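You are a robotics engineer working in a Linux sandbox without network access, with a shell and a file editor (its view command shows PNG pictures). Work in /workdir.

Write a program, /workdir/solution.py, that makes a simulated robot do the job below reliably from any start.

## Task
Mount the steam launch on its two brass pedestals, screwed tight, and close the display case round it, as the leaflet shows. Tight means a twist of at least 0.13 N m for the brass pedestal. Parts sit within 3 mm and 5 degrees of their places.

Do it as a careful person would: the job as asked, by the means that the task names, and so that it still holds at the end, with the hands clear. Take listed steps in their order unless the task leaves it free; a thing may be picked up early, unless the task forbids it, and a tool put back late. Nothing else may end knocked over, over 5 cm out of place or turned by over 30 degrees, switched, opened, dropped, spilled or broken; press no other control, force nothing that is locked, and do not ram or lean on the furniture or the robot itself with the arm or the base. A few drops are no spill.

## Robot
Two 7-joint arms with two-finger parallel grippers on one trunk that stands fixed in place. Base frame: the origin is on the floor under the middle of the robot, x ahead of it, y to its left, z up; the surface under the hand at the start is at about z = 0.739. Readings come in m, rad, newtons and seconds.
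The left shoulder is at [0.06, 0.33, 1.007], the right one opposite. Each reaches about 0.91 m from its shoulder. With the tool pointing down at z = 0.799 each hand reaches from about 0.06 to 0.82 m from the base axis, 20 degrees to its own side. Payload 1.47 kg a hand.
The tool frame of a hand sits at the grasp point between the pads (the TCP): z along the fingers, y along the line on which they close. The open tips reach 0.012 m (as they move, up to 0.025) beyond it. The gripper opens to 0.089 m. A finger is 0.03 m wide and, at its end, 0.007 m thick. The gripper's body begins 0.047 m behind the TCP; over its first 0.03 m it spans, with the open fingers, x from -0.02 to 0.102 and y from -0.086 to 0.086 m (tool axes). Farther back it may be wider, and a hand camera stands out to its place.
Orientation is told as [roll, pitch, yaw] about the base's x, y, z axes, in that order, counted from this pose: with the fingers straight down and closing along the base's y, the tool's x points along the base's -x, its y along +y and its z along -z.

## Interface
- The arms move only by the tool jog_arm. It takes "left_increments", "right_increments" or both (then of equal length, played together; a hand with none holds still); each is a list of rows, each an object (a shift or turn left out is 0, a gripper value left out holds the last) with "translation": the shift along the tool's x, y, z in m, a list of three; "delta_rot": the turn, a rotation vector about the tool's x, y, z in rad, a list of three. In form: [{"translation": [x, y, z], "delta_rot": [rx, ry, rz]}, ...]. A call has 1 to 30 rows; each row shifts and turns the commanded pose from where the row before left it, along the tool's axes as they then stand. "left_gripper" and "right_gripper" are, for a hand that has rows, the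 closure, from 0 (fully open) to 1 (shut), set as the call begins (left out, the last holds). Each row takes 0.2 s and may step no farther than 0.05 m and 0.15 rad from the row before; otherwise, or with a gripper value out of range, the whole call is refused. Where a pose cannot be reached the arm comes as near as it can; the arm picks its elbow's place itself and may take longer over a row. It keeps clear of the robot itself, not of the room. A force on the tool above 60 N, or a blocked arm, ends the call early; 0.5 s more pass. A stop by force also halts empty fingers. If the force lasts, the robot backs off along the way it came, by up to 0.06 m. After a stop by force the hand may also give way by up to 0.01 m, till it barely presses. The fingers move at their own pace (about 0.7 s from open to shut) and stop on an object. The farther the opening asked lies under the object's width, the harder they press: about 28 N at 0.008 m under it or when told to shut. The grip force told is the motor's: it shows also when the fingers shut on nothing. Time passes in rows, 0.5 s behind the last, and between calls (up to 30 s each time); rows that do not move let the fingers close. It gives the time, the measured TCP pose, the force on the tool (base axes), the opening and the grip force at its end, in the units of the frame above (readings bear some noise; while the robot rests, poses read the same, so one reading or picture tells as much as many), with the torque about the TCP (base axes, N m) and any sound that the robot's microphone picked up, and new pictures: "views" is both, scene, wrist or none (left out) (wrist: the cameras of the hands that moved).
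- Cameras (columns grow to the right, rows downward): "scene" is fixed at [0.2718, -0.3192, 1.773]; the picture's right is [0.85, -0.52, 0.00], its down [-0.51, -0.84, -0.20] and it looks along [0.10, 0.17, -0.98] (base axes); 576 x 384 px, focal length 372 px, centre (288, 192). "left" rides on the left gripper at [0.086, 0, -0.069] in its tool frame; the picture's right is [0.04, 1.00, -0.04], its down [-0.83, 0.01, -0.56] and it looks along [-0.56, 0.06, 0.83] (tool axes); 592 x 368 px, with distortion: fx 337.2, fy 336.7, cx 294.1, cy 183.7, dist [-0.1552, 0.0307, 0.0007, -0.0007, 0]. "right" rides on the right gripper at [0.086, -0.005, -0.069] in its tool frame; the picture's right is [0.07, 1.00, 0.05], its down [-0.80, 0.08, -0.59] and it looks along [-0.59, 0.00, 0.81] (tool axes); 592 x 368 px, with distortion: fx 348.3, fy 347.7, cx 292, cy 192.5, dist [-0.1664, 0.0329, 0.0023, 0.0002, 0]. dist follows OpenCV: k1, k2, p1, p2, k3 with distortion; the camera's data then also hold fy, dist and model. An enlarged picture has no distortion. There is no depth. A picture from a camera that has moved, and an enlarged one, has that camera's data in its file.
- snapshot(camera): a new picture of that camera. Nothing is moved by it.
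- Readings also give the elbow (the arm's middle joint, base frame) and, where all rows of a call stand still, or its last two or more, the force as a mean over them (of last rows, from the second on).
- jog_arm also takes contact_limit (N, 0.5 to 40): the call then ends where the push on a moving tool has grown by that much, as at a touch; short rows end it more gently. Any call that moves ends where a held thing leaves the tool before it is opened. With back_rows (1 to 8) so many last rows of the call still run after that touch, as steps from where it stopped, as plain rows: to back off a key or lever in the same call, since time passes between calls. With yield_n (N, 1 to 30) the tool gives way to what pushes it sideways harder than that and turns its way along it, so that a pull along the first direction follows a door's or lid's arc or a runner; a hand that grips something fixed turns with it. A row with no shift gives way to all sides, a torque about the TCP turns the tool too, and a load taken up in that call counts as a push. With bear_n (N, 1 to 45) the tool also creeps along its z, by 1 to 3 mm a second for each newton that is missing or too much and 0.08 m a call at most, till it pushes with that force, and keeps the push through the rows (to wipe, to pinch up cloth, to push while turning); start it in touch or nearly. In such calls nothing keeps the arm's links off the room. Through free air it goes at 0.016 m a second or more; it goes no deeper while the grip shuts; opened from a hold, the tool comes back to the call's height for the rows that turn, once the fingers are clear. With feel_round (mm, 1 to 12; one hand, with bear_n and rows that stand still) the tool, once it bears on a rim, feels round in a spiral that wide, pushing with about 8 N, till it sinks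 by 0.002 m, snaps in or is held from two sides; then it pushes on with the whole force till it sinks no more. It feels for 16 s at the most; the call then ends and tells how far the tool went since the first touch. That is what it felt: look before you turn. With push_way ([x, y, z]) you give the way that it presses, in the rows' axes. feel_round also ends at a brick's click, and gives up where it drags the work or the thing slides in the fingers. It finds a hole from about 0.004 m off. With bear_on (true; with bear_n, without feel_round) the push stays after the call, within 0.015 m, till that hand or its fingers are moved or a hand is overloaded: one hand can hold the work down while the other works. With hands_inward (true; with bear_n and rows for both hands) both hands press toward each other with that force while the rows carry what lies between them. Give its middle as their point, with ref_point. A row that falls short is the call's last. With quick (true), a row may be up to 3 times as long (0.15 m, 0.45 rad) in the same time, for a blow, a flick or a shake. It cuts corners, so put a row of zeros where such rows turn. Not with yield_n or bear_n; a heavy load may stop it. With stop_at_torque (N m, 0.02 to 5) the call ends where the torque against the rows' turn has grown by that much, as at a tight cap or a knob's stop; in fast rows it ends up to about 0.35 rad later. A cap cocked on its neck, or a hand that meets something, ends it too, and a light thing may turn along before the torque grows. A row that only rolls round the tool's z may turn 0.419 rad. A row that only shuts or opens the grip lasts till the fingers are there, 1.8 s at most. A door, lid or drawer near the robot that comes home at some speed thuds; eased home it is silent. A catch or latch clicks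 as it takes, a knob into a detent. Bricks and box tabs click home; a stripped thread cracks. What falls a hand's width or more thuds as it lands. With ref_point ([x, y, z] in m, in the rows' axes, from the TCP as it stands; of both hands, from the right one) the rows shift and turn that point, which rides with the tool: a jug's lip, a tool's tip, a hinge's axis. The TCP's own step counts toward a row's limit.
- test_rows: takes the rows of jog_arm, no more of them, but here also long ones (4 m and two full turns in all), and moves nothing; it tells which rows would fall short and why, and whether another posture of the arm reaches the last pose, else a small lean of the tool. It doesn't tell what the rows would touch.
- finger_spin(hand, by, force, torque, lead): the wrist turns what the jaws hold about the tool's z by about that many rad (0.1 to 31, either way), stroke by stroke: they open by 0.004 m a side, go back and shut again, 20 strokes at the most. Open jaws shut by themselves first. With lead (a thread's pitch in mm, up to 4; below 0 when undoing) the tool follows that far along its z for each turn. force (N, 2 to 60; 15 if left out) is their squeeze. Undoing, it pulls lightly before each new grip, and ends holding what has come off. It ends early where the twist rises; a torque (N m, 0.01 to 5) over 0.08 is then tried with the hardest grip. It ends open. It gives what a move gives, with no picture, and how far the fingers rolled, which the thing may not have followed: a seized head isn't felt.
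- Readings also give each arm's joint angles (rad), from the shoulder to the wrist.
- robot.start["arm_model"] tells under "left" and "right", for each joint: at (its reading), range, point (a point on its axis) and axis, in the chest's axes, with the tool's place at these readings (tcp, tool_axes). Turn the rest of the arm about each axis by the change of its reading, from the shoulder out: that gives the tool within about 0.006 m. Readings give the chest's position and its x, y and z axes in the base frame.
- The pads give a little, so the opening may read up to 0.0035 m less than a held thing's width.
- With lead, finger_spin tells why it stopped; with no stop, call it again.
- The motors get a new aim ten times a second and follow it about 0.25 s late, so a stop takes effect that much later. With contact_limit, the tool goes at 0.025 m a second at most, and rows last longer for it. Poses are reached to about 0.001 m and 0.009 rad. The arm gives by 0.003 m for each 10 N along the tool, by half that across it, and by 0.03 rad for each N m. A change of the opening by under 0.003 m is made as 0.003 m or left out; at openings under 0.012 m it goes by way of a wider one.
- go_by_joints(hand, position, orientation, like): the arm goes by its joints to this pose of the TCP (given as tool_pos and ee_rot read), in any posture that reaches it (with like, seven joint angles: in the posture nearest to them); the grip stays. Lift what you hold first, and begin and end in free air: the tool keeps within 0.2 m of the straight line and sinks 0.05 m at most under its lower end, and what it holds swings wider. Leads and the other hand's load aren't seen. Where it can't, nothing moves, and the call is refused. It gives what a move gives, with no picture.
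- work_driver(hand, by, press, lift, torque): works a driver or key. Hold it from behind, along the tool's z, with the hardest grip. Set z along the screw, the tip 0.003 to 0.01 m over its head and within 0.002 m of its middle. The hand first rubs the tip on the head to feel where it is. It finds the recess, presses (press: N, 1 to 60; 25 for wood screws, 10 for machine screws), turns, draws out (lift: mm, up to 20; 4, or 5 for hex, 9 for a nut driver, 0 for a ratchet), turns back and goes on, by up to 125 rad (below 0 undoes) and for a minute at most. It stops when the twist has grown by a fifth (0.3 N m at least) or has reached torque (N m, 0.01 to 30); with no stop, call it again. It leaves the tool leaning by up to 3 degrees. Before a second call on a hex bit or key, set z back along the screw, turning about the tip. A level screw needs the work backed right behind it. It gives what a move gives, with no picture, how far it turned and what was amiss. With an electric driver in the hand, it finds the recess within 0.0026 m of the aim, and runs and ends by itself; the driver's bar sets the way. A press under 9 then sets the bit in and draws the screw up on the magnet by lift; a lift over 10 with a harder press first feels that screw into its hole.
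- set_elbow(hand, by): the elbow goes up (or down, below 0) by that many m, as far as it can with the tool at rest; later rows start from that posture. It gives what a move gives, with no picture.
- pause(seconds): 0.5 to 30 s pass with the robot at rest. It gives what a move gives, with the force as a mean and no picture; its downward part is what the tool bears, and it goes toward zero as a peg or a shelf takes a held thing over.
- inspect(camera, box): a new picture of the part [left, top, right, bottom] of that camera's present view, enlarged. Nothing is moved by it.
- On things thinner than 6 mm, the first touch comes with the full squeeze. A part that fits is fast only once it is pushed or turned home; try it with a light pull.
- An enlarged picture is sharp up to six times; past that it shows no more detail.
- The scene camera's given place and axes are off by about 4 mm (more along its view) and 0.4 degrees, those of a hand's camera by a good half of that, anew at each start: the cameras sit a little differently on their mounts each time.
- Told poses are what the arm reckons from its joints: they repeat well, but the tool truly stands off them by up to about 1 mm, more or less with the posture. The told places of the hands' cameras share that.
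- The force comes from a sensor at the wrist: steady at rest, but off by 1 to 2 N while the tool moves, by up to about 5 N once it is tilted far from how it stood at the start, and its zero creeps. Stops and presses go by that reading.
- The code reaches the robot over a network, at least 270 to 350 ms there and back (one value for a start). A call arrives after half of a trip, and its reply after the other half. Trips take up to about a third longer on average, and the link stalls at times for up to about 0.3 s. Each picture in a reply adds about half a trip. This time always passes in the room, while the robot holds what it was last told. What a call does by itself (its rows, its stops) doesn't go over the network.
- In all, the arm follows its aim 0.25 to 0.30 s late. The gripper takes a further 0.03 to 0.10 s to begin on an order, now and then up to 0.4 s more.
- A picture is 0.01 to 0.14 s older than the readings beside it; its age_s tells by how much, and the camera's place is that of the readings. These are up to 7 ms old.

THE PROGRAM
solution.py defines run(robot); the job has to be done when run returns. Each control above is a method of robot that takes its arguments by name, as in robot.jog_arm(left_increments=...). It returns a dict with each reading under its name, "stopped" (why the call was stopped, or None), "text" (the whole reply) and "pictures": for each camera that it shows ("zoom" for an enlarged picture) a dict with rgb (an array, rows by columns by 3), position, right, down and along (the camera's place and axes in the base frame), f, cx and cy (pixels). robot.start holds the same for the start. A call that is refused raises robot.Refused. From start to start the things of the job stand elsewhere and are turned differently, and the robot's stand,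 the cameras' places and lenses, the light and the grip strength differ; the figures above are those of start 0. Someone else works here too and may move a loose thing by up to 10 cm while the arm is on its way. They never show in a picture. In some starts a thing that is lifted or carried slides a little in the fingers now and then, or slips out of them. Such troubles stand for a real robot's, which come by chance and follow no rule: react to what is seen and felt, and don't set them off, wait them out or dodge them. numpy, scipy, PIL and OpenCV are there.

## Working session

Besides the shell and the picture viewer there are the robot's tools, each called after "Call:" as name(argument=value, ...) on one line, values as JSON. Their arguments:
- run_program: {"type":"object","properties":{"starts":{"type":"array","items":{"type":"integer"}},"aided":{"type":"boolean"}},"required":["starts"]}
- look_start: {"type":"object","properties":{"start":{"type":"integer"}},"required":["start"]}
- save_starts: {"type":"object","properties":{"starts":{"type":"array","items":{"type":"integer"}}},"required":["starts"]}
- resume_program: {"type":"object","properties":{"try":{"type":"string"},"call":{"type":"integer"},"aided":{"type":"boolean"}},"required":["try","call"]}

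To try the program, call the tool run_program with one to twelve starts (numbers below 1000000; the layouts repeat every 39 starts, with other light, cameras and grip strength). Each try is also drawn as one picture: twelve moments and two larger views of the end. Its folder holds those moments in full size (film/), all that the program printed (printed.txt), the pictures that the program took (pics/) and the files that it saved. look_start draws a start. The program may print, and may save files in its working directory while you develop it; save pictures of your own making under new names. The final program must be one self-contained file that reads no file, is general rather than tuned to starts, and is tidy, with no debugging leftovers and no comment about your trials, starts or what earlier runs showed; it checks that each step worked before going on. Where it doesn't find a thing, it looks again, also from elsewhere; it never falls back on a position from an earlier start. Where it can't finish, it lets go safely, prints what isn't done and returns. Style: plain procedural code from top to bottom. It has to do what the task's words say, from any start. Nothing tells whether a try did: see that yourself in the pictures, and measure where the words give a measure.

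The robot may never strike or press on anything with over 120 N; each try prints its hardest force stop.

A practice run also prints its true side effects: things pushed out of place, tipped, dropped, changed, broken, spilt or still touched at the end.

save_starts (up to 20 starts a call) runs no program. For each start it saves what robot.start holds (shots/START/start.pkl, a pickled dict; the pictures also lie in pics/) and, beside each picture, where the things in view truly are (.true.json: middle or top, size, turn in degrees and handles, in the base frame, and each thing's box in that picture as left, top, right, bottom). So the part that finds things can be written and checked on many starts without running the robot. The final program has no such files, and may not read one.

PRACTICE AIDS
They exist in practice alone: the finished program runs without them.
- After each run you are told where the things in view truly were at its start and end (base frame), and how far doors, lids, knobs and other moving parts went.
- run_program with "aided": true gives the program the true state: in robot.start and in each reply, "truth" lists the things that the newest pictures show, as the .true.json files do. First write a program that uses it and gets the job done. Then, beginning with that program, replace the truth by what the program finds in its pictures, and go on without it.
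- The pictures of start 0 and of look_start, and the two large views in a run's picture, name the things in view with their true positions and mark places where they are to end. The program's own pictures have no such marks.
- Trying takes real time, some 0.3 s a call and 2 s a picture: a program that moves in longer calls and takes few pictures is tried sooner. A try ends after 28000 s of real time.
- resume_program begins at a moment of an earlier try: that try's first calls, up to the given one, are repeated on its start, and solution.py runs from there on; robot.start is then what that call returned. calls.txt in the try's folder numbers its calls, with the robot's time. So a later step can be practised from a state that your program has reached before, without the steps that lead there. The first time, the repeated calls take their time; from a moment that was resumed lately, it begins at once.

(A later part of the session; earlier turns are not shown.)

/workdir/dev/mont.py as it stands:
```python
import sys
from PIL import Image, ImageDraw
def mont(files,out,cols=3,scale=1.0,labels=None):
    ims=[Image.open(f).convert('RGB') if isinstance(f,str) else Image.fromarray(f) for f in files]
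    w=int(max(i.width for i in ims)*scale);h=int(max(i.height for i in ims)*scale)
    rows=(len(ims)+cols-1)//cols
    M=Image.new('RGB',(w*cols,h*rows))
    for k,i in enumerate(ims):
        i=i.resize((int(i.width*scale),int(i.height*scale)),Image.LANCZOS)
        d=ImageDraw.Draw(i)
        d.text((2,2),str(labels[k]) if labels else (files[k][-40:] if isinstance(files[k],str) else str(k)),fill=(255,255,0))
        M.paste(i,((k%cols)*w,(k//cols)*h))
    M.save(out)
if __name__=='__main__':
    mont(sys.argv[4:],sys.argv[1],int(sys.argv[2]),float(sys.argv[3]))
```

```bash
cd /workdir; cat > dev/lib0.py <<'E'
import numpy as np, cv2, pickle, time
from scipy.spatial.transform import Rotation as Rot
R0=np.diag([-1.,1,-1])
class S: pass
def init(r):
    S.r=r; S.last=r.start; S.n=0
def pose(h):
    return np.array(S.last[h+'_tool_pos']), Rot.from_euler('xyz',S.last[h+'_ee_rot']).as_matrix()@R0
def rz(a): return Rot.from_euler('z',a).as_matrix()
def ry(a): return Rot.from_euler('y',a).as_matrix()
def rx(a): return Rot.from_euler('x',a).as_matrix()
def call(name,**k):
    o=getattr(S.r,name)(**k)
    S.last={**S.last,**o}
    return o
def move(h,p,R=None,grip=None,step=0.04,astep=0.13,**k):
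    p0,Ra=pose(h)
    if R is None:R=Ra
    rv=Rot.from_matrix(Ra.T@R).as_rotvec()
    n=max(1,int(np.ceil(max(np.linalg.norm(p-p0)/step,np.linalg.norm(rv)/astep))))
    rows=[]
    for i in range(n):
        Ri=Ra@Rot.from_rotvec(rv*i/n).as_matrix()
        rows.append({'translation':(Ri.T@(p-p0)/n).tolist(),'delta_rot':(rv/n).tolist()})
    for i in range(0,n,30):
        a={h+'_increments':rows[i:i+30],**k}
        if grip is not None:a[h+'_gripper']=grip
        o=call('jog_arm',**a)
        if o['stopped']:print('STOP',o['stopped']);break
    p1,R1=pose(h)
    print('move',h,np.round(p,4),'err',np.round((p1-p)*1000,1),np.round(Rot.from_matrix(R1@R.T).as_rotvec(),3))
    return o
def cam_in_tool(h):
    c=S.r.start['pictures'][h]
    p=np.array(S.r.start[h+'_tool_pos']);R=Rot.from_euler('xyz',S.r.start[h+'_ee_rot']).as_matrix()@R0
    return R.T@(c['position']-p), R.T@np.array([c['right'],c['down'],c['along']]).T
def look(h,target,dist,R):
    cp,cR=cam_in_tool(h)
    p=np.array(target)-R@cR[:,2]*dist-R@cp
    return move(h,p,R)
def snap(c,name=None):
    o=call('snapshot',camera=c)
    if name: pickle.dump(o,open(name+'.pkl','wb'))
    return o
def zoom(c,box,name=None):
    o=call('inspect',camera=c,box=[int(b) for b in box])
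    if name: pickle.dump(o,open(name+'.pkl','wb'))
    return o
def truth(name,o=None):
    return [t for t in (o or S.last)['truth'] if t['name']==name]
E
cat dev/lib0.py > solution.py; cat >> solution.py <<'E'
def run(robot):
    init(robot)
    print(robot.start['truth'])
    o=zoom('scene',[185,0,425,145],'leaf')
    print(o['text']); print({k:(v if k!='rgb' else v.shape) for k,v in o['pictures']['zoom'].items()})
    move('right',np.array([.4,-.4,1.1]))
    move('left',np.array([.45,.05,1.1]))
    R=ry(-0.45)@R0
    o=look('left',[.83,.01,.9],.36,R)
    print(o['text'])
    o=snap('left','l1')
    print(o['text'])
    for i in range(4):
        for j in range(2):
            zoom('left',[90+i*100-15,60+j*115,90+i*100+125,60+j*115+125])
E
```

```text
(no output)
```

Call:
run_program(starts=[6], aided=true)

```text
start 6: the program ran to its end; ended at 13 s after 13 calls; force stops 0; side effects: none; picture: runs/004_start6/film.png
truly, at the start (base frame, m): display case base middle [0.6, 0.079, 0.82], turned -76.0 degrees; model steam launch middle [0.401, 0.241, 0.792], turned 90.0 degrees; display case lid middle [0.605, -0.276, 0.768], turned -91.0 degrees; long pane middle [0.536, 0.412, 0.813], turned 6.0 degrees; short pane middle [0.613, 0.338, 0.813], turned 6.0 degrees; long pane middle [0.54, 0.377, 0.813], turned 6.0 degrees; short pane middle [0.617, 0.304, 0.813], turned 6.0 degrees; brass pedestal middle [0.452, 0.002, 0.765], turned -36.0 degrees; brass pedestal middle [0.48, -0.092, 0.765], turned 73.0 degrees; display case project board middle [0.553, 0.087, 0.757], turned -84.0 degrees; display case leaflet middle [0.847, 0.009, 0.873], turned -85.0 degrees
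truly, at the end (base frame, m): display case base middle [0.6, 0.079, 0.82], turned -76.0 degrees; model steam launch middle [0.401, 0.241, 0.792], turned 90.0 degrees; display case lid middle [0.605, -0.276, 0.768], turned -91.0 degrees; long pane middle [0.536, 0.412, 0.813], turned 6.0 degrees; short pane middle [0.613, 0.338, 0.813], turned 6.0 degrees; long pane middle [0.54, 0.377, 0.813], turned 6.0 degrees; short pane middle [0.617, 0.304, 0.813], turned 6.0 degrees; brass pedestal middle [0.452, 0.002, 0.765], turned -36.0 degrees; brass pedestal middle [0.48, -0.092, 0.765], turned 73.0 degrees; display case leaflet middle [0.847, 0.009, 0.873], turned -85.0 degrees; display case project board middle [0.553, 0.087, 0.757], turned -84.0 degrees
0, 'foot_top_z': [0.752, 0.784]}, {'name': 'long pane', 'centre': [0.536, 0.412, 0.813], 'size': [0.251, 0.003, 0.114], 'yaw': 6.0, 'tilt': 1, 'foot_top_z': [0.756, 0.87]}, {'name': 'short pane', 'centre': [0.613, 0.338, 0.813], 'size': [0.092, 0.003, 0.114], 'yaw': 6.0, 'tilt': 0, 'foot_top_z': [0.756, 0.87]}, {'name': 'long pane', 'centre': [0.54, 0.377, 0.813], 'size': [0.251, 0.003, 0.114], 'yaw': 6.0, 'tilt': 1, 'foot_top_z': [0.756, 0.87]}, {'name': 'short pane', 'centre': [0.617, 0.304, 0.813], 'size': [0.092, 0.003, 0.114], 'yaw': 6.0, 'tilt': 0, 'foot_top_z': [0.756, 0.87]}, {'name': 'brass pedestal', 'centre': [0.452, 0.002, 0.765], 'size': [0.025, 0.025, 0.031], 'yaw': -36.0, 'tilt': 90, 'foot_top_z': [0.749, 0.78]}, {'name': 'brass pedestal', 'centre': [0.48, -0.092, 0.765], 'size': [0.025, 0.025, 0.031], 'yaw': 73.0, 'tilt': 90, 'foot_top_z': [0.749, 0.78]}, {'name': 'display case project board', 'centre': [0.553, 0.087, 0.757], 'size': [0.757, 0.32, 0.033], 'yaw': -84.0, 'tilt': 0, 'foot_top_z': [0.741, 0.774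]}, {'name': 'display case leaflet', 'centre': [0.847, 0.009, 0.873], 'size': [0.42, 0.193, 0.265], 'yaw': -85.0, 'tilt': 0, 'foot_top_z': [0.741, 1.006]}]
2.40 times; it has an f, cx and cy of its own
{'position': array([0.2848, 0.0091, 1.8234]), 'right': array([ 0.0497, -0.9988,  0.    ]), 'down': array([-0.9569, -0.0476, -0.2863]), 'along': array([ 0.286 ,  0.0142, -0.9581]), 'f': 1266.0, 'cx': 247.2, 'cy': 460.8, 'age_s': 0.098, 'rgb': (384, 576, 3)}
move right [ 0.4 -0.4  1.1] err [-0.2  0.2 -0.3] [0.004 0.    0.002]
move left [0.45 0.05 1.1 ] err [-0.2  1.5  0.4] [0. 0. 0.]
move left [ 0.649  -0.0097  1.089 ] err [-0.3 -1.2  0.3] [-0.002 -0.     0.001]
time_s: 8.3
left_tool_pos: [0.6487, -0.0109, 1.0893]
left_ee_rot: [-0.002, -0.45, 0.002]
left_contact_force: [0.0, 0.0, 0.1]
left_wrist_torque: [-0.01, 0.02, 0.01]
left_grip_width: 0.0888
left_grasp_force: 0.1
left_joint angles: [1.251, 0.607, -0.99, 1.267, 0.34, 1.091, -2.772]
left_elbow: [0.162, 0.1622, 1.231]
right_tool_pos: [0.4002, -0.3999, 1.0999]
right_ee_rot: [0.0, 0.0, 0.0]
right_contact_force: [0.0, -0.1, 0.0]
right_wrist_torque: [0.01, 0.01, 0.0]
right_grip_width: 0.0888
right_grasp_force: 0.1
right_joint angles: [0.565, -0.543, -0.557, 2.072, -0.276, 1.545, -3.058]
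right_elbow: [-0.021, -0.4141, 1.281]
left joints allow a turn about the tool's z of: [0.349, -6.109]
chest position: [0.0, -0.0001, 1.0069]
chest axes: [[1.0, 0.0, 0.0], [0.0, 1.0, 0.0], [0.0, 0.0, 1.0]]
taken
```

```bash
cd /workdir; ls -R runs/004_start6; cat runs/004_start6/calls.txt | cut -c1-200; python3 - <<'E'
from PIL import Image
import glob,sys
sys.path.insert(0,'dev')
from mont import mont
import numpy as np
f=sorted(glob.glob('runs/004_start6/pics/*.png'))[3:]
mont([np.array(Image.open(x).convert('RGB').rotate(0 if k==0 else 180)) for k,x in enumerate(f)],'/tmp/m.png',3)
E
```

```text
runs/004_start6:
calls.txt
film
film.png
l1.pkl
leaf.pkl
pics
printed.txt
solution.py

runs/004_start6/film:
00_0s.png
01_0s.png
02_5s.png
03_5s.png
04_5s.png
05_5s.png
06_10s.png
07_10s.png
08_10s.png
09_10s.png
10_13s.png
11_13s.png

runs/004_start6/pics:
000_left.json
000_left.png
000_right.json
000_right.png
000_scene.json
000_scene.png
001_zoom.json
001_zoom.png
006_left.json
006_left.png
007_zoom.json
007_zoom.png
008_zoom.json
008_zoom.png
009_zoom.json
009_zoom.png
010_zoom.json
010_zoom.png
012_zoom.json
012_zoom.png
013_zoom.json
013_zoom.png
014_zoom.json
014_zoom.png
015_zoom.json
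015_zoom.png
1 0.2 s inspect
2 2.8 s jog_arm
3 5.3 s jog_arm
4 8.3 s jog_arm
5 8.6 s snapshot
6 9.1 s inspect
7 9.5 s inspect
8 9.9 s inspect
9 10.4 s inspect
10 10.8 s inspect
11 11.3 s inspect
12 11.8 s inspect
13 12.2 s inspect
```

View /tmp/m.png

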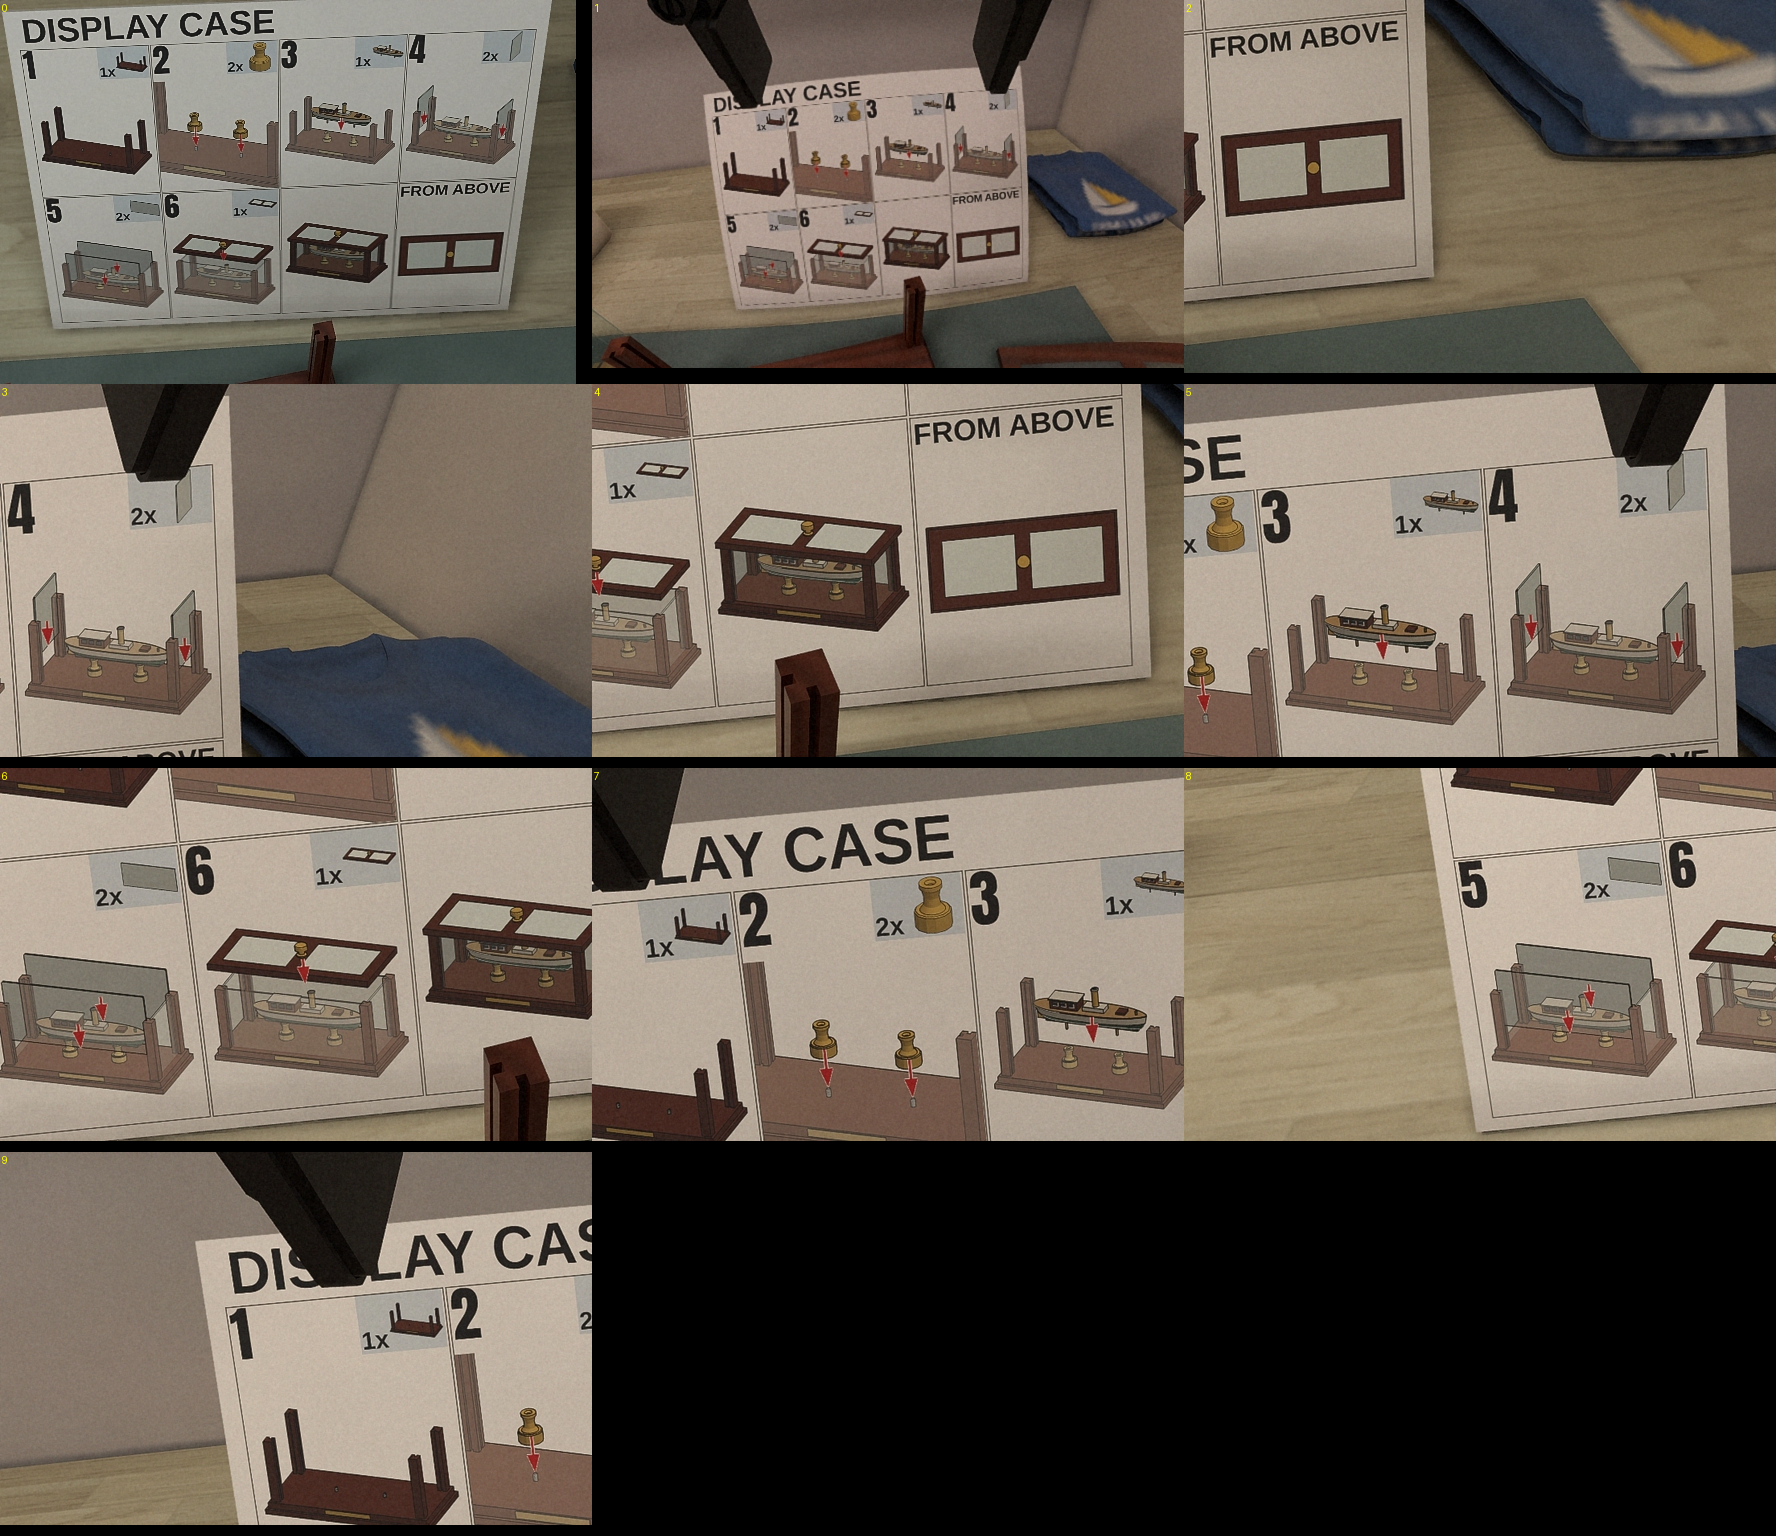

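```bash
cd /workdir; cat dev/lib0.py > solution.py; cat >> solution.py <<'E'
def zc(h,k):
    w,hh=296/k,184/k
    return zoom(h,[296-w,184-hh,296+w,184+hh])
def run(robot):
    init(robot)
    T=robot.start
    move('right',np.array([.4,-.45,1.1]))
    b=truth('display case base',T)[0]; l=truth('model steam launch',T)[0]; p=truth('brass pedestal',T)
    look('left',[.56,.36,.81],.35,R0); snap('left')
    look('left',[.615,.32,.81],.27,R0); zc('left',2)
    look('left',l['centre'],.25,R0); zc('left',2)
    look('left',l['centre'],.3,ry(.59)@R0); zc('left',2)
    look('left',[.47,.1,.76],.25,R0); zc('left',2)
    look('left',[.6,.079,.8],.32,R0); snap('left')
    look('left',[.6,.079,.77],.32,R0); zc('left',4)
    look('left',[.6,.079,.8],.36,ry(.59)@R0); snap('left')
    a=np.radians(b['yaw']);u=np.array([np.cos(a),np.sin(a),0]);v=np.array([-u[1],u[0],0])
    c=np.array(b['centre'])+u*.132+v*.052
    look('left',c+[0,0,.06],.22,ry(.59)@R0); zc('left',5)
    look('left',c+[0,0,.0],.27,rz(-.7)@R0); zc('left',3)
    look('left',p[0]['centre'],.3,R0)
    look('left',p[0]['centre'],.2,R0); zc('left',5)
    look('left',p[1]['centre'],.2,R0); zc('left',5)
    move('left',np.array([.4,.3,1.1]))
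    look('right',[.605,-.276,.77],.3,R0); snap('right'); zc('right',4)
    look('right',p[1]['centre'],.3,rz(1.3)@R0);
    look('right',p[1]['centre'],.2,rz(1.3)@R0); zc('right',5)
E
cat > dev/show.py <<'E'
from PIL import Image
import glob,sys
sys.path.insert(0,'/workdir/dev')
from mont import mont
import numpy as np
d=sorted(glob.glob('/workdir/runs/*'))[-1] if sys.argv[1]=='last' else glob.glob('/workdir/runs/'+sys.argv[1]+'*')[0]
f=sorted(glob.glob(d+'/pics/*.png'))[3:]
a=int(sys.argv[2]) if len(sys.argv)>2 else 0
b=int(sys.argv[3]) if len(sys.argv)>3 else 999
cols=int(sys.argv[4]) if len(sys.argv)>4 else 3
sc=float(sys.argv[5]) if len(sys.argv)>5 else 1
f=f[a:b]
mont([np.array(Image.open(x).convert('RGB').rotate(0 if 'scene' in x else 180)) for k,x in enumerate(f)],'/tmp/m.png',cols,sc,labels=[x.split('/')[-1] for x in f])
print(d,len(f))
E
```

```text
(no output)
```

Call:
run_program(starts=[6], aided=true)

```text
start 6: the program ran to its end; ended at 44 s after 33 calls; force stops 0; side effects: none; picture: runs/005_start6/film.png
truly, at the start (base frame, m): display case base middle [0.6, 0.079, 0.82], turned -76.0 degrees; model steam launch middle [0.401, 0.241, 0.792], turned 90.0 degrees; display case lid middle [0.605, -0.276, 0.768], turned -91.0 degrees; long pane middle [0.536, 0.412, 0.813], turned 6.0 degrees; short pane middle [0.613, 0.338, 0.813], turned 6.0 degrees; long pane middle [0.54, 0.377, 0.813], turned 6.0 degrees; short pane middle [0.617, 0.304, 0.813], turned 6.0 degrees; brass pedestal middle [0.452, 0.002, 0.765], turned -36.0 degrees; brass pedestal middle [0.48, -0.092, 0.765], turned 73.0 degrees; display case project board middle [0.553, 0.087, 0.757], turned -84.0 degrees; display case leaflet middle [0.847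, 0.009, 0.873], turned -85.0 degrees
truly, at the end (base frame, m): display case base middle [0.6, 0.079, 0.82], turned -76.0 degrees; model steam launch middle [0.401, 0.241, 0.792], turned 90.0 degrees; display case lid middle [0.605, -0.276, 0.768], turned -91.0 degrees; long pane middle [0.536, 0.412, 0.813], turned 6.0 degrees; short pane middle [0.613, 0.338, 0.813], turned 6.0 degrees; long pane middle [0.54, 0.377, 0.813], turned 6.0 degrees; short pane middle [0.617, 0.304, 0.813], turned 6.0 degrees; brass pedestal middle [0.452, 0.002, 0.765], turned -36.0 degrees; brass pedestal middle [0.48, -0.092, 0.765], turned 73.0 degrees; display case project board middle [0.553, 0.087, 0.757], turned -84.0 degrees; display case leaflet middle [0.847, 0.009, 0.873], turned -85.0 degrees
move right [ 0.4  -0.45  1.1 ] err [ 0.3  1.3 -0.4] [0.    0.002 0.   ]
move left [0.484  0.341  1.0502] err [-0.2 -0.4  0.6] [-0.002  0.003 -0.004]
move left [0.577  0.3062 0.98  ] err [ 0.1  1.2 -0.7] [0.002 0.003 0.009]
move left [0.3725 0.2285 0.9444] err [-0.8  0.9 -0.9] [ 0.003 -0.007  0.   ]
move left [0.4668 0.2252 0.9842] err [ 1.3 -0.6 -0.2] [-0.002  0.003 -0.008]
move left [0.4415 0.0875 0.9124] err [ 1.4  1.2 -0. ] [-0.002 -0.004  0.002]
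move left [0.5383 0.0619 1.0138] err [ 0.4  0.6 -0. ] [-0.002 -0.     0.001]
move left [0.5383 0.0619 0.9838] err [-0.3 -1.2  1.2] [-0.002 -0.     0.001]
move left [0.6714 0.0593 1.0518] err [-82.   -0.1 -41.6] [ 0.003 -0.36  -0.001]
move left [ 0.7407 -0.0471  0.9927] err [-151.1  107.    17.5] [ 0.003 -0.361 -0.001]
move left [ 0.6444 -0.0226  0.99  ] err [-53.7  81.2  20. ] [0.082 0.217 0.677]
move left [ 0.3998 -0.0138  0.9613] err [-0.2 -0.8 -1.1] [-0.003 -0.003  0.002]
move left [ 0.4473 -0.0072  0.8735] err [ 1.2  0.7 -0.2] [ 0.    -0.002  0.002]
move left [ 0.4753 -0.1012  0.8735] err [-0.2  0.1  0.3] [ 0.002  0.003 -0.007]
move left [0.4 0.3 1.1] err [-2.  -1.1  0.1] [0.    0.    0.002]
move right [ 0.5161 -0.2808  0.9495] err [-0.7 -1.   0.6] [-0.001  0.002 -0.003]
STOP stopped in row 9 (right hand): the arm was blocked; the commanded pose is now the measured one
move right [ 0.4608 -0.179   0.9445] err [ 19.1 -34.4   2.3] [ 0.002 -0.005 -0.438]
STOP stopped in row 2 (right hand): the arm was blocked; the commanded pose is now the measured one
move right [ 0.4762 -0.1236  0.8627] err [  2.5 -75.   81.6] [ 0.    -0.008 -0.422]
```

```bash
cd /workdir; python3 dev/show.py last
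```

```text
/workdir/runs/005_start6 15
```

View /tmp/m.png

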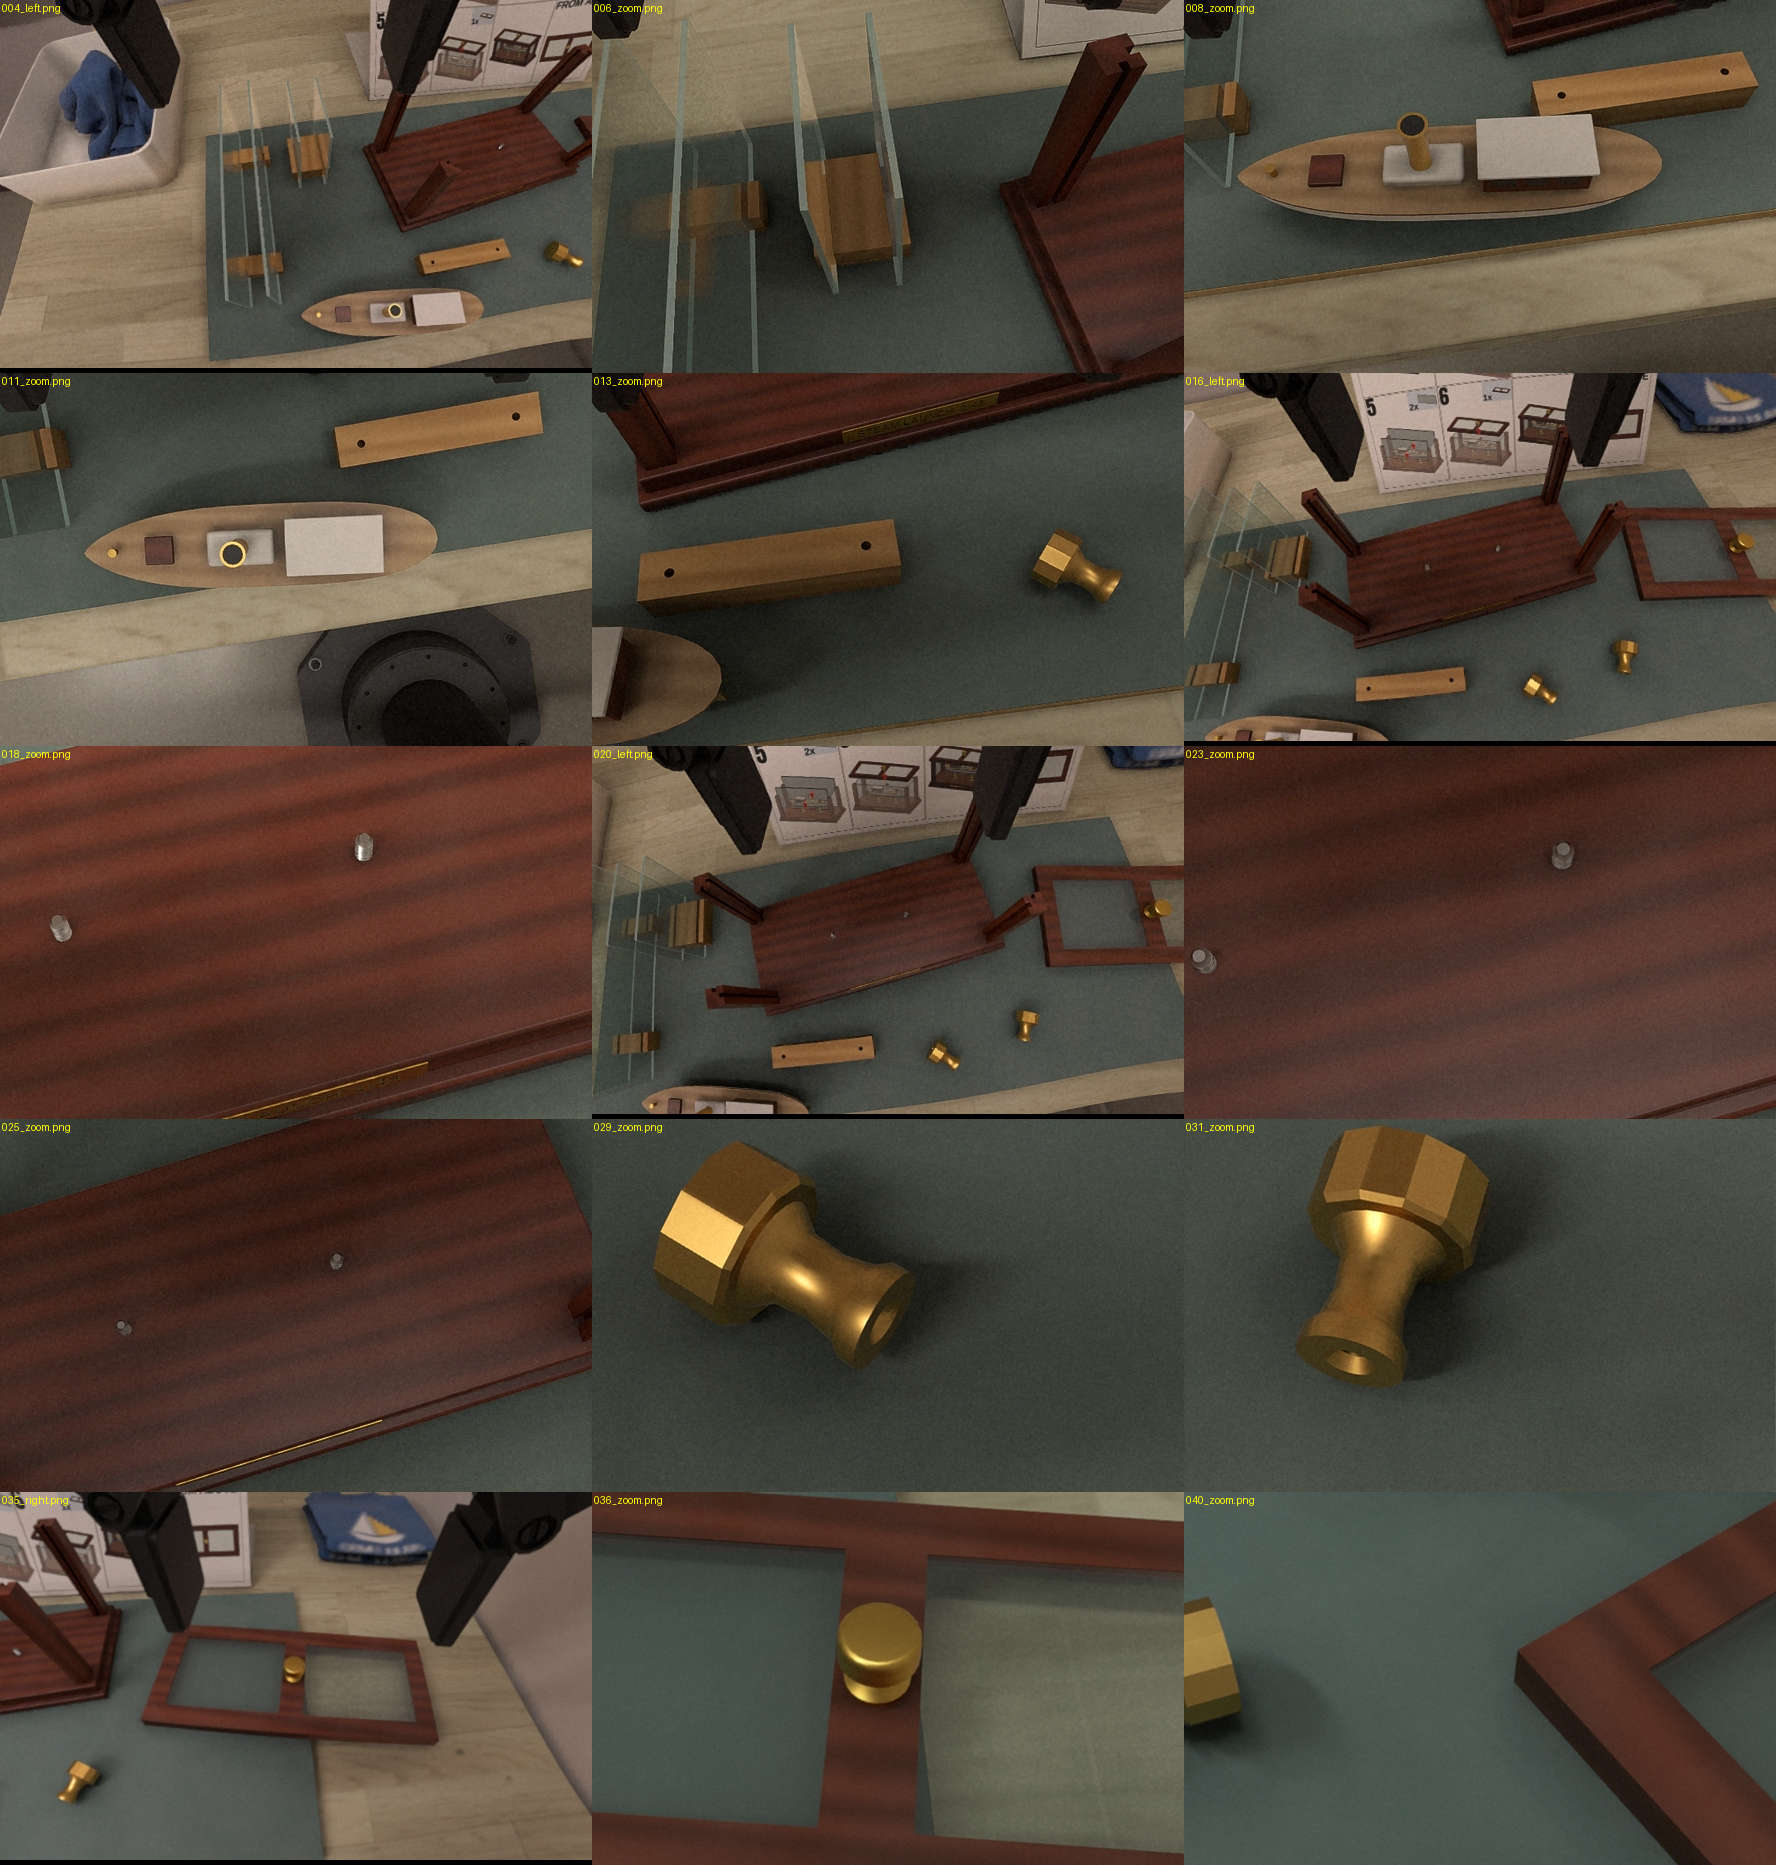

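```bash
cd /workdir; cat dev/lib0.py > solution.py; cat >> solution.py <<'E'
def brief(o):
    print('   ',[l for l in o['text'].split('\n') if not l.startswith(('left_','right_','chest'))], [k for k in o if not k.startswith(('left_','right_','chest'))])
def j(h,t,r=(0,0,0),n=1,**k):
    p0,Ra=pose(h)
    t0=time.time()
    o=call('jog_arm',**{h+'_increments':[{'translation':list(t),'delta_rot':list(r)}]*n},**k)
    p1,R1=pose(h)
    print(h,t,r,n,'->',np.round(Ra.T@(p1-p0)*1000,2),np.round(Rot.from_matrix(Ra.T@R1).as_rotvec(),4),o[h+'_tool_pos'],o[h+'_ee_rot'],o[h+'_joint angles'],round(time.time()-t0,2))
    return o
def run(robot):
    init(robot)
    h='left'
    j(h,(0,0,0))
    j(h,(0.02,0.01,0),n=3)
    j(h,(0,0,0));j(h,(0,0,0));j(h,(0,0,0),n=5)
    for i in range(6): j(h,(0.0003,0,0))
    for i in range(6): j(h,(-0.0003,0,0))
    for i in range(4): j(h,(0,0.0003,0))
    for i in range(4): j(h,(0,0,0),(0,0,.002))
    j(h,(0,0,0),(0,0,-.15),n=8)
    o=j(h,(0,0,0));brief(o)
    o=call('test_rows',left_increments=[{'translation':[0,0,-.2]},{'translation':[0,0,-.6]}]);print(o)
    o=j(h,(0,0,-.05),n=10);brief(o)
    o=j(h,(0,0,.05),n=1);brief(o)
    o=call('go_by_joints',hand=h,position=[.4,.3,1.1],orientation=[0,0,2.5]);brief(o);print(pose(h),o[h+'_joint angles'])
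    o=j(h,(0,0,0));brief(o)
    o=call('go_by_joints',hand=h,position=[.4,.3,1.1],orientation=[0,0,0],like=[0,0,0,2,0,1.2,3]);brief(o);print(pose(h),o[h+'_joint angles'])
    o=j(h,(0,0,0));brief(o)
    o=call('pause',seconds=1);brief(o)
    o=call('snapshot',camera=h);brief(o);print({k:v for k,v in o['pictures'][h].items() if k!='rgb'}, o.keys())
    o=j(h,(0,0,0),left_gripper=1.0,views='wrist');brief(o);print(o['left_grip_width'])
    o=zoom(h,[200,200,400,368]);brief(o);print({k:v for k,v in o['pictures']['zoom'].items() if k!='rgb'}, o.keys())
    o=j(h,(0,0,0),left_gripper=0.5,views='both');brief(o);print(o['left_grip_width'])
    o=j(h,(0,0,0),left_gripper=0.75);print(o['left_grip_width'])
    o=j(h,(0,0,0),left_gripper=0.25);print(o['left_grip_width'])
    o=zoom(h,[0,0,592,368]);brief(o);print({k:v for k,v in o['pictures']['zoom'].items() if k!='rgb'}, o.keys())
    o=zoom(h,[0,0,100,60]);brief(o);print({k:v for k,v in o['pictures']['zoom'].items() if k!='rgb'}, o.keys())
    c=robot.start['pictures']['scene']
    for hh in('left','right'):
        d=pose(hh)[0]+[0,0,.1]-c['position'];u=c['cx']+c['f']*d@c['right']/(d@c['along']);v=c['cy']+c['f']*d@c['down']/(d@c['along'])
        try: zoom('scene',[u-75,v-50,u+75,v+50])
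        except robot.Refused as e: print(e)
E
```

```text
(no output)
```

Call:
run_program(starts=[4], aided=true)

```text
start 4: the program ran to its end; ended at 56 s after 45 calls; force stops 0; side effects: none; picture: runs/006_start4/film.png
truly, at the start (base frame, m): display case base middle [0.552, 0.135, 0.824], turned -99.0 degrees; model steam launch middle [0.363, 0.029, 0.795], turned -96.0 degrees; display case lid middle [0.597, -0.212, 0.771], turned 107.0 degrees; long pane middle [0.521, 0.453, 0.817], turned 1.0 degrees; short pane middle [0.592, 0.371, 0.817], turned 1.0 degrees; long pane middle [0.521, 0.418, 0.817], turned 1.0 degrees; short pane middle [0.593, 0.335, 0.817], turned 1.0 degrees; brass pedestal middle [0.35, 0.251, 0.767], turned -23.0 degrees; brass pedestal middle [0.462, -0.192, 0.767], turned -17.0 degrees; display case project board middle [0.509, 0.122, 0.76], turned -89.0 degrees
truly, at the end (base frame, m): display case base middle [0.552, 0.135, 0.824], turned -99.0 degrees; model steam launch middle [0.363, 0.029, 0.795], turned -96.0 degrees; display case lid middle [0.597, -0.212, 0.771], turned 107.0 degrees; long pane middle [0.521, 0.453, 0.817], turned 1.0 degrees; short pane middle [0.592, 0.371, 0.817], turned 1.0 degrees; long pane middle [0.521, 0.418, 0.817], turned 1.0 degrees; short pane middle [0.593, 0.335, 0.817], turned 1.0 degrees; brass pedestal middle [0.35, 0.251, 0.767], turned -23.0 degrees; brass pedestal middle [0.462, -0.192, 0.767], turned -17.0 degrees; display case project board middle [0.509, 0.122, 0.76], turned -89.0 degrees
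n', 'truth', 'pictures'])
left (0, 0, 0) (0, 0, 0) 1 -> [0. 0. 0.] [0. 0. 0.] [0.4001, 0.2997, 1.1004] [0.004, -0.002, -0.002] [-0.567, -0.532, 0.476, 2.087, 0.232, 1.536, 2.983] 1.41
    ['time_s: 49.2', "left joints allow a turn about the tool's z of: [6.283, -1.222]"] ['stopped', 'text', 'time_s', "left joints allow a turn about the tool's z of", 'truth', 'pictures']
0.0
    ['2.00 times; it has an f, cx and cy of its own'] ['stopped', 'text', '2.00 times; it has an f, cx and cy of its own', 'truth', 'pictures']
{'position': array([0.3126, 0.3006, 1.168 ]), 'right': array([ 0.0588,  0.9981, -0.0156]), 'down': array([ 0.8646, -0.0431,  0.5006]), 'along': array([ 0.499 , -0.0429, -0.8655]), 'f': 552.1, 'cx': 293.6, 'cy': -29.5, 'age_s': 0.05} dict_keys(['stopped', 'text', '2.00 times; it has an f, cx and cy of its own', 'truth', 'pictures'])
left (0, 0, 0) (0, 0, 0) 1 -> [0. 0. 0.] [0. 0. 0.] [0.4001, 0.2997, 1.1004] [0.004, -0.002, -0.002] [-0.567, -0.532, 0.476, 2.087, 0.232, 1.536, 2.983] 1.47
    ['time_s: 51.3', "left joints allow a turn about the tool's z of: [6.283, -1.222]"] ['stopped', 'text', 'time_s', "left joints allow a turn about the tool's z of", 'truth', 'pictures']
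0.0443
left (0, 0, 0) (0, 0, 0) 1 -> [0. 0. 0.] [0. 0. 0.] [0.4001, 0.2997, 1.1004] [0.004, -0.002, -0.002] [-0.567, -0.532, 0.476, 2.087, 0.232, 1.536, 2.983] 0.83
0.0223
left (0, 0, 0) (0, 0, 0) 1 -> [0. 0. 0.] [0. 0. 0.] [0.4001, 0.2997, 1.1004] [0.004, -0.002, -0.002] [-0.567, -0.532, 0.476, 2.087, 0.232, 1.536, 2.983] 0.79
0.0662
    ['0.86 times; it has an f, cx and cy of its own'] ['stopped', 'text', '0.86 times; it has an f, cx and cy of its own', 'truth', 'pictures']
{'position': array([0.3126, 0.3005, 1.168 ]), 'right': array([ 0.0588,  0.9981, -0.0156]), 'down': array([ 0.8646, -0.0431,  0.5006]), 'along': array([ 0.499 , -0.043 , -0.8655]), 'f': 238.7, 'cx': 297.4, 'cy': 187.6, 'age_s': 0.034} dict_keys(['stopped', 'text', '0.86 times; it has an f, cx and cy of its own', 'truth', 'pictures'])
    ['4.87 times; it has an f, cx and cy of its own'] ['stopped', 'text', '4.87 times; it has an f, cx and cy of its own', 'truth', 'pictures']
{'position': array([0.3126, 0.3005, 1.168 ]), 'right': array([ 0.0588,  0.9981, -0.0156]), 'down': array([ 0.8646, -0.0431,  0.5006]), 'along': array([ 0.499 , -0.043 , -0.8655]), 'f': 1347.7, 'cx': 1677.9, 'cy': 1051.0, 'age_s': 0.042} dict_keys(['stopped', 'text', '4.87 times; it has an f, cx and cy of its own', 'truth', 'pictures'])
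```

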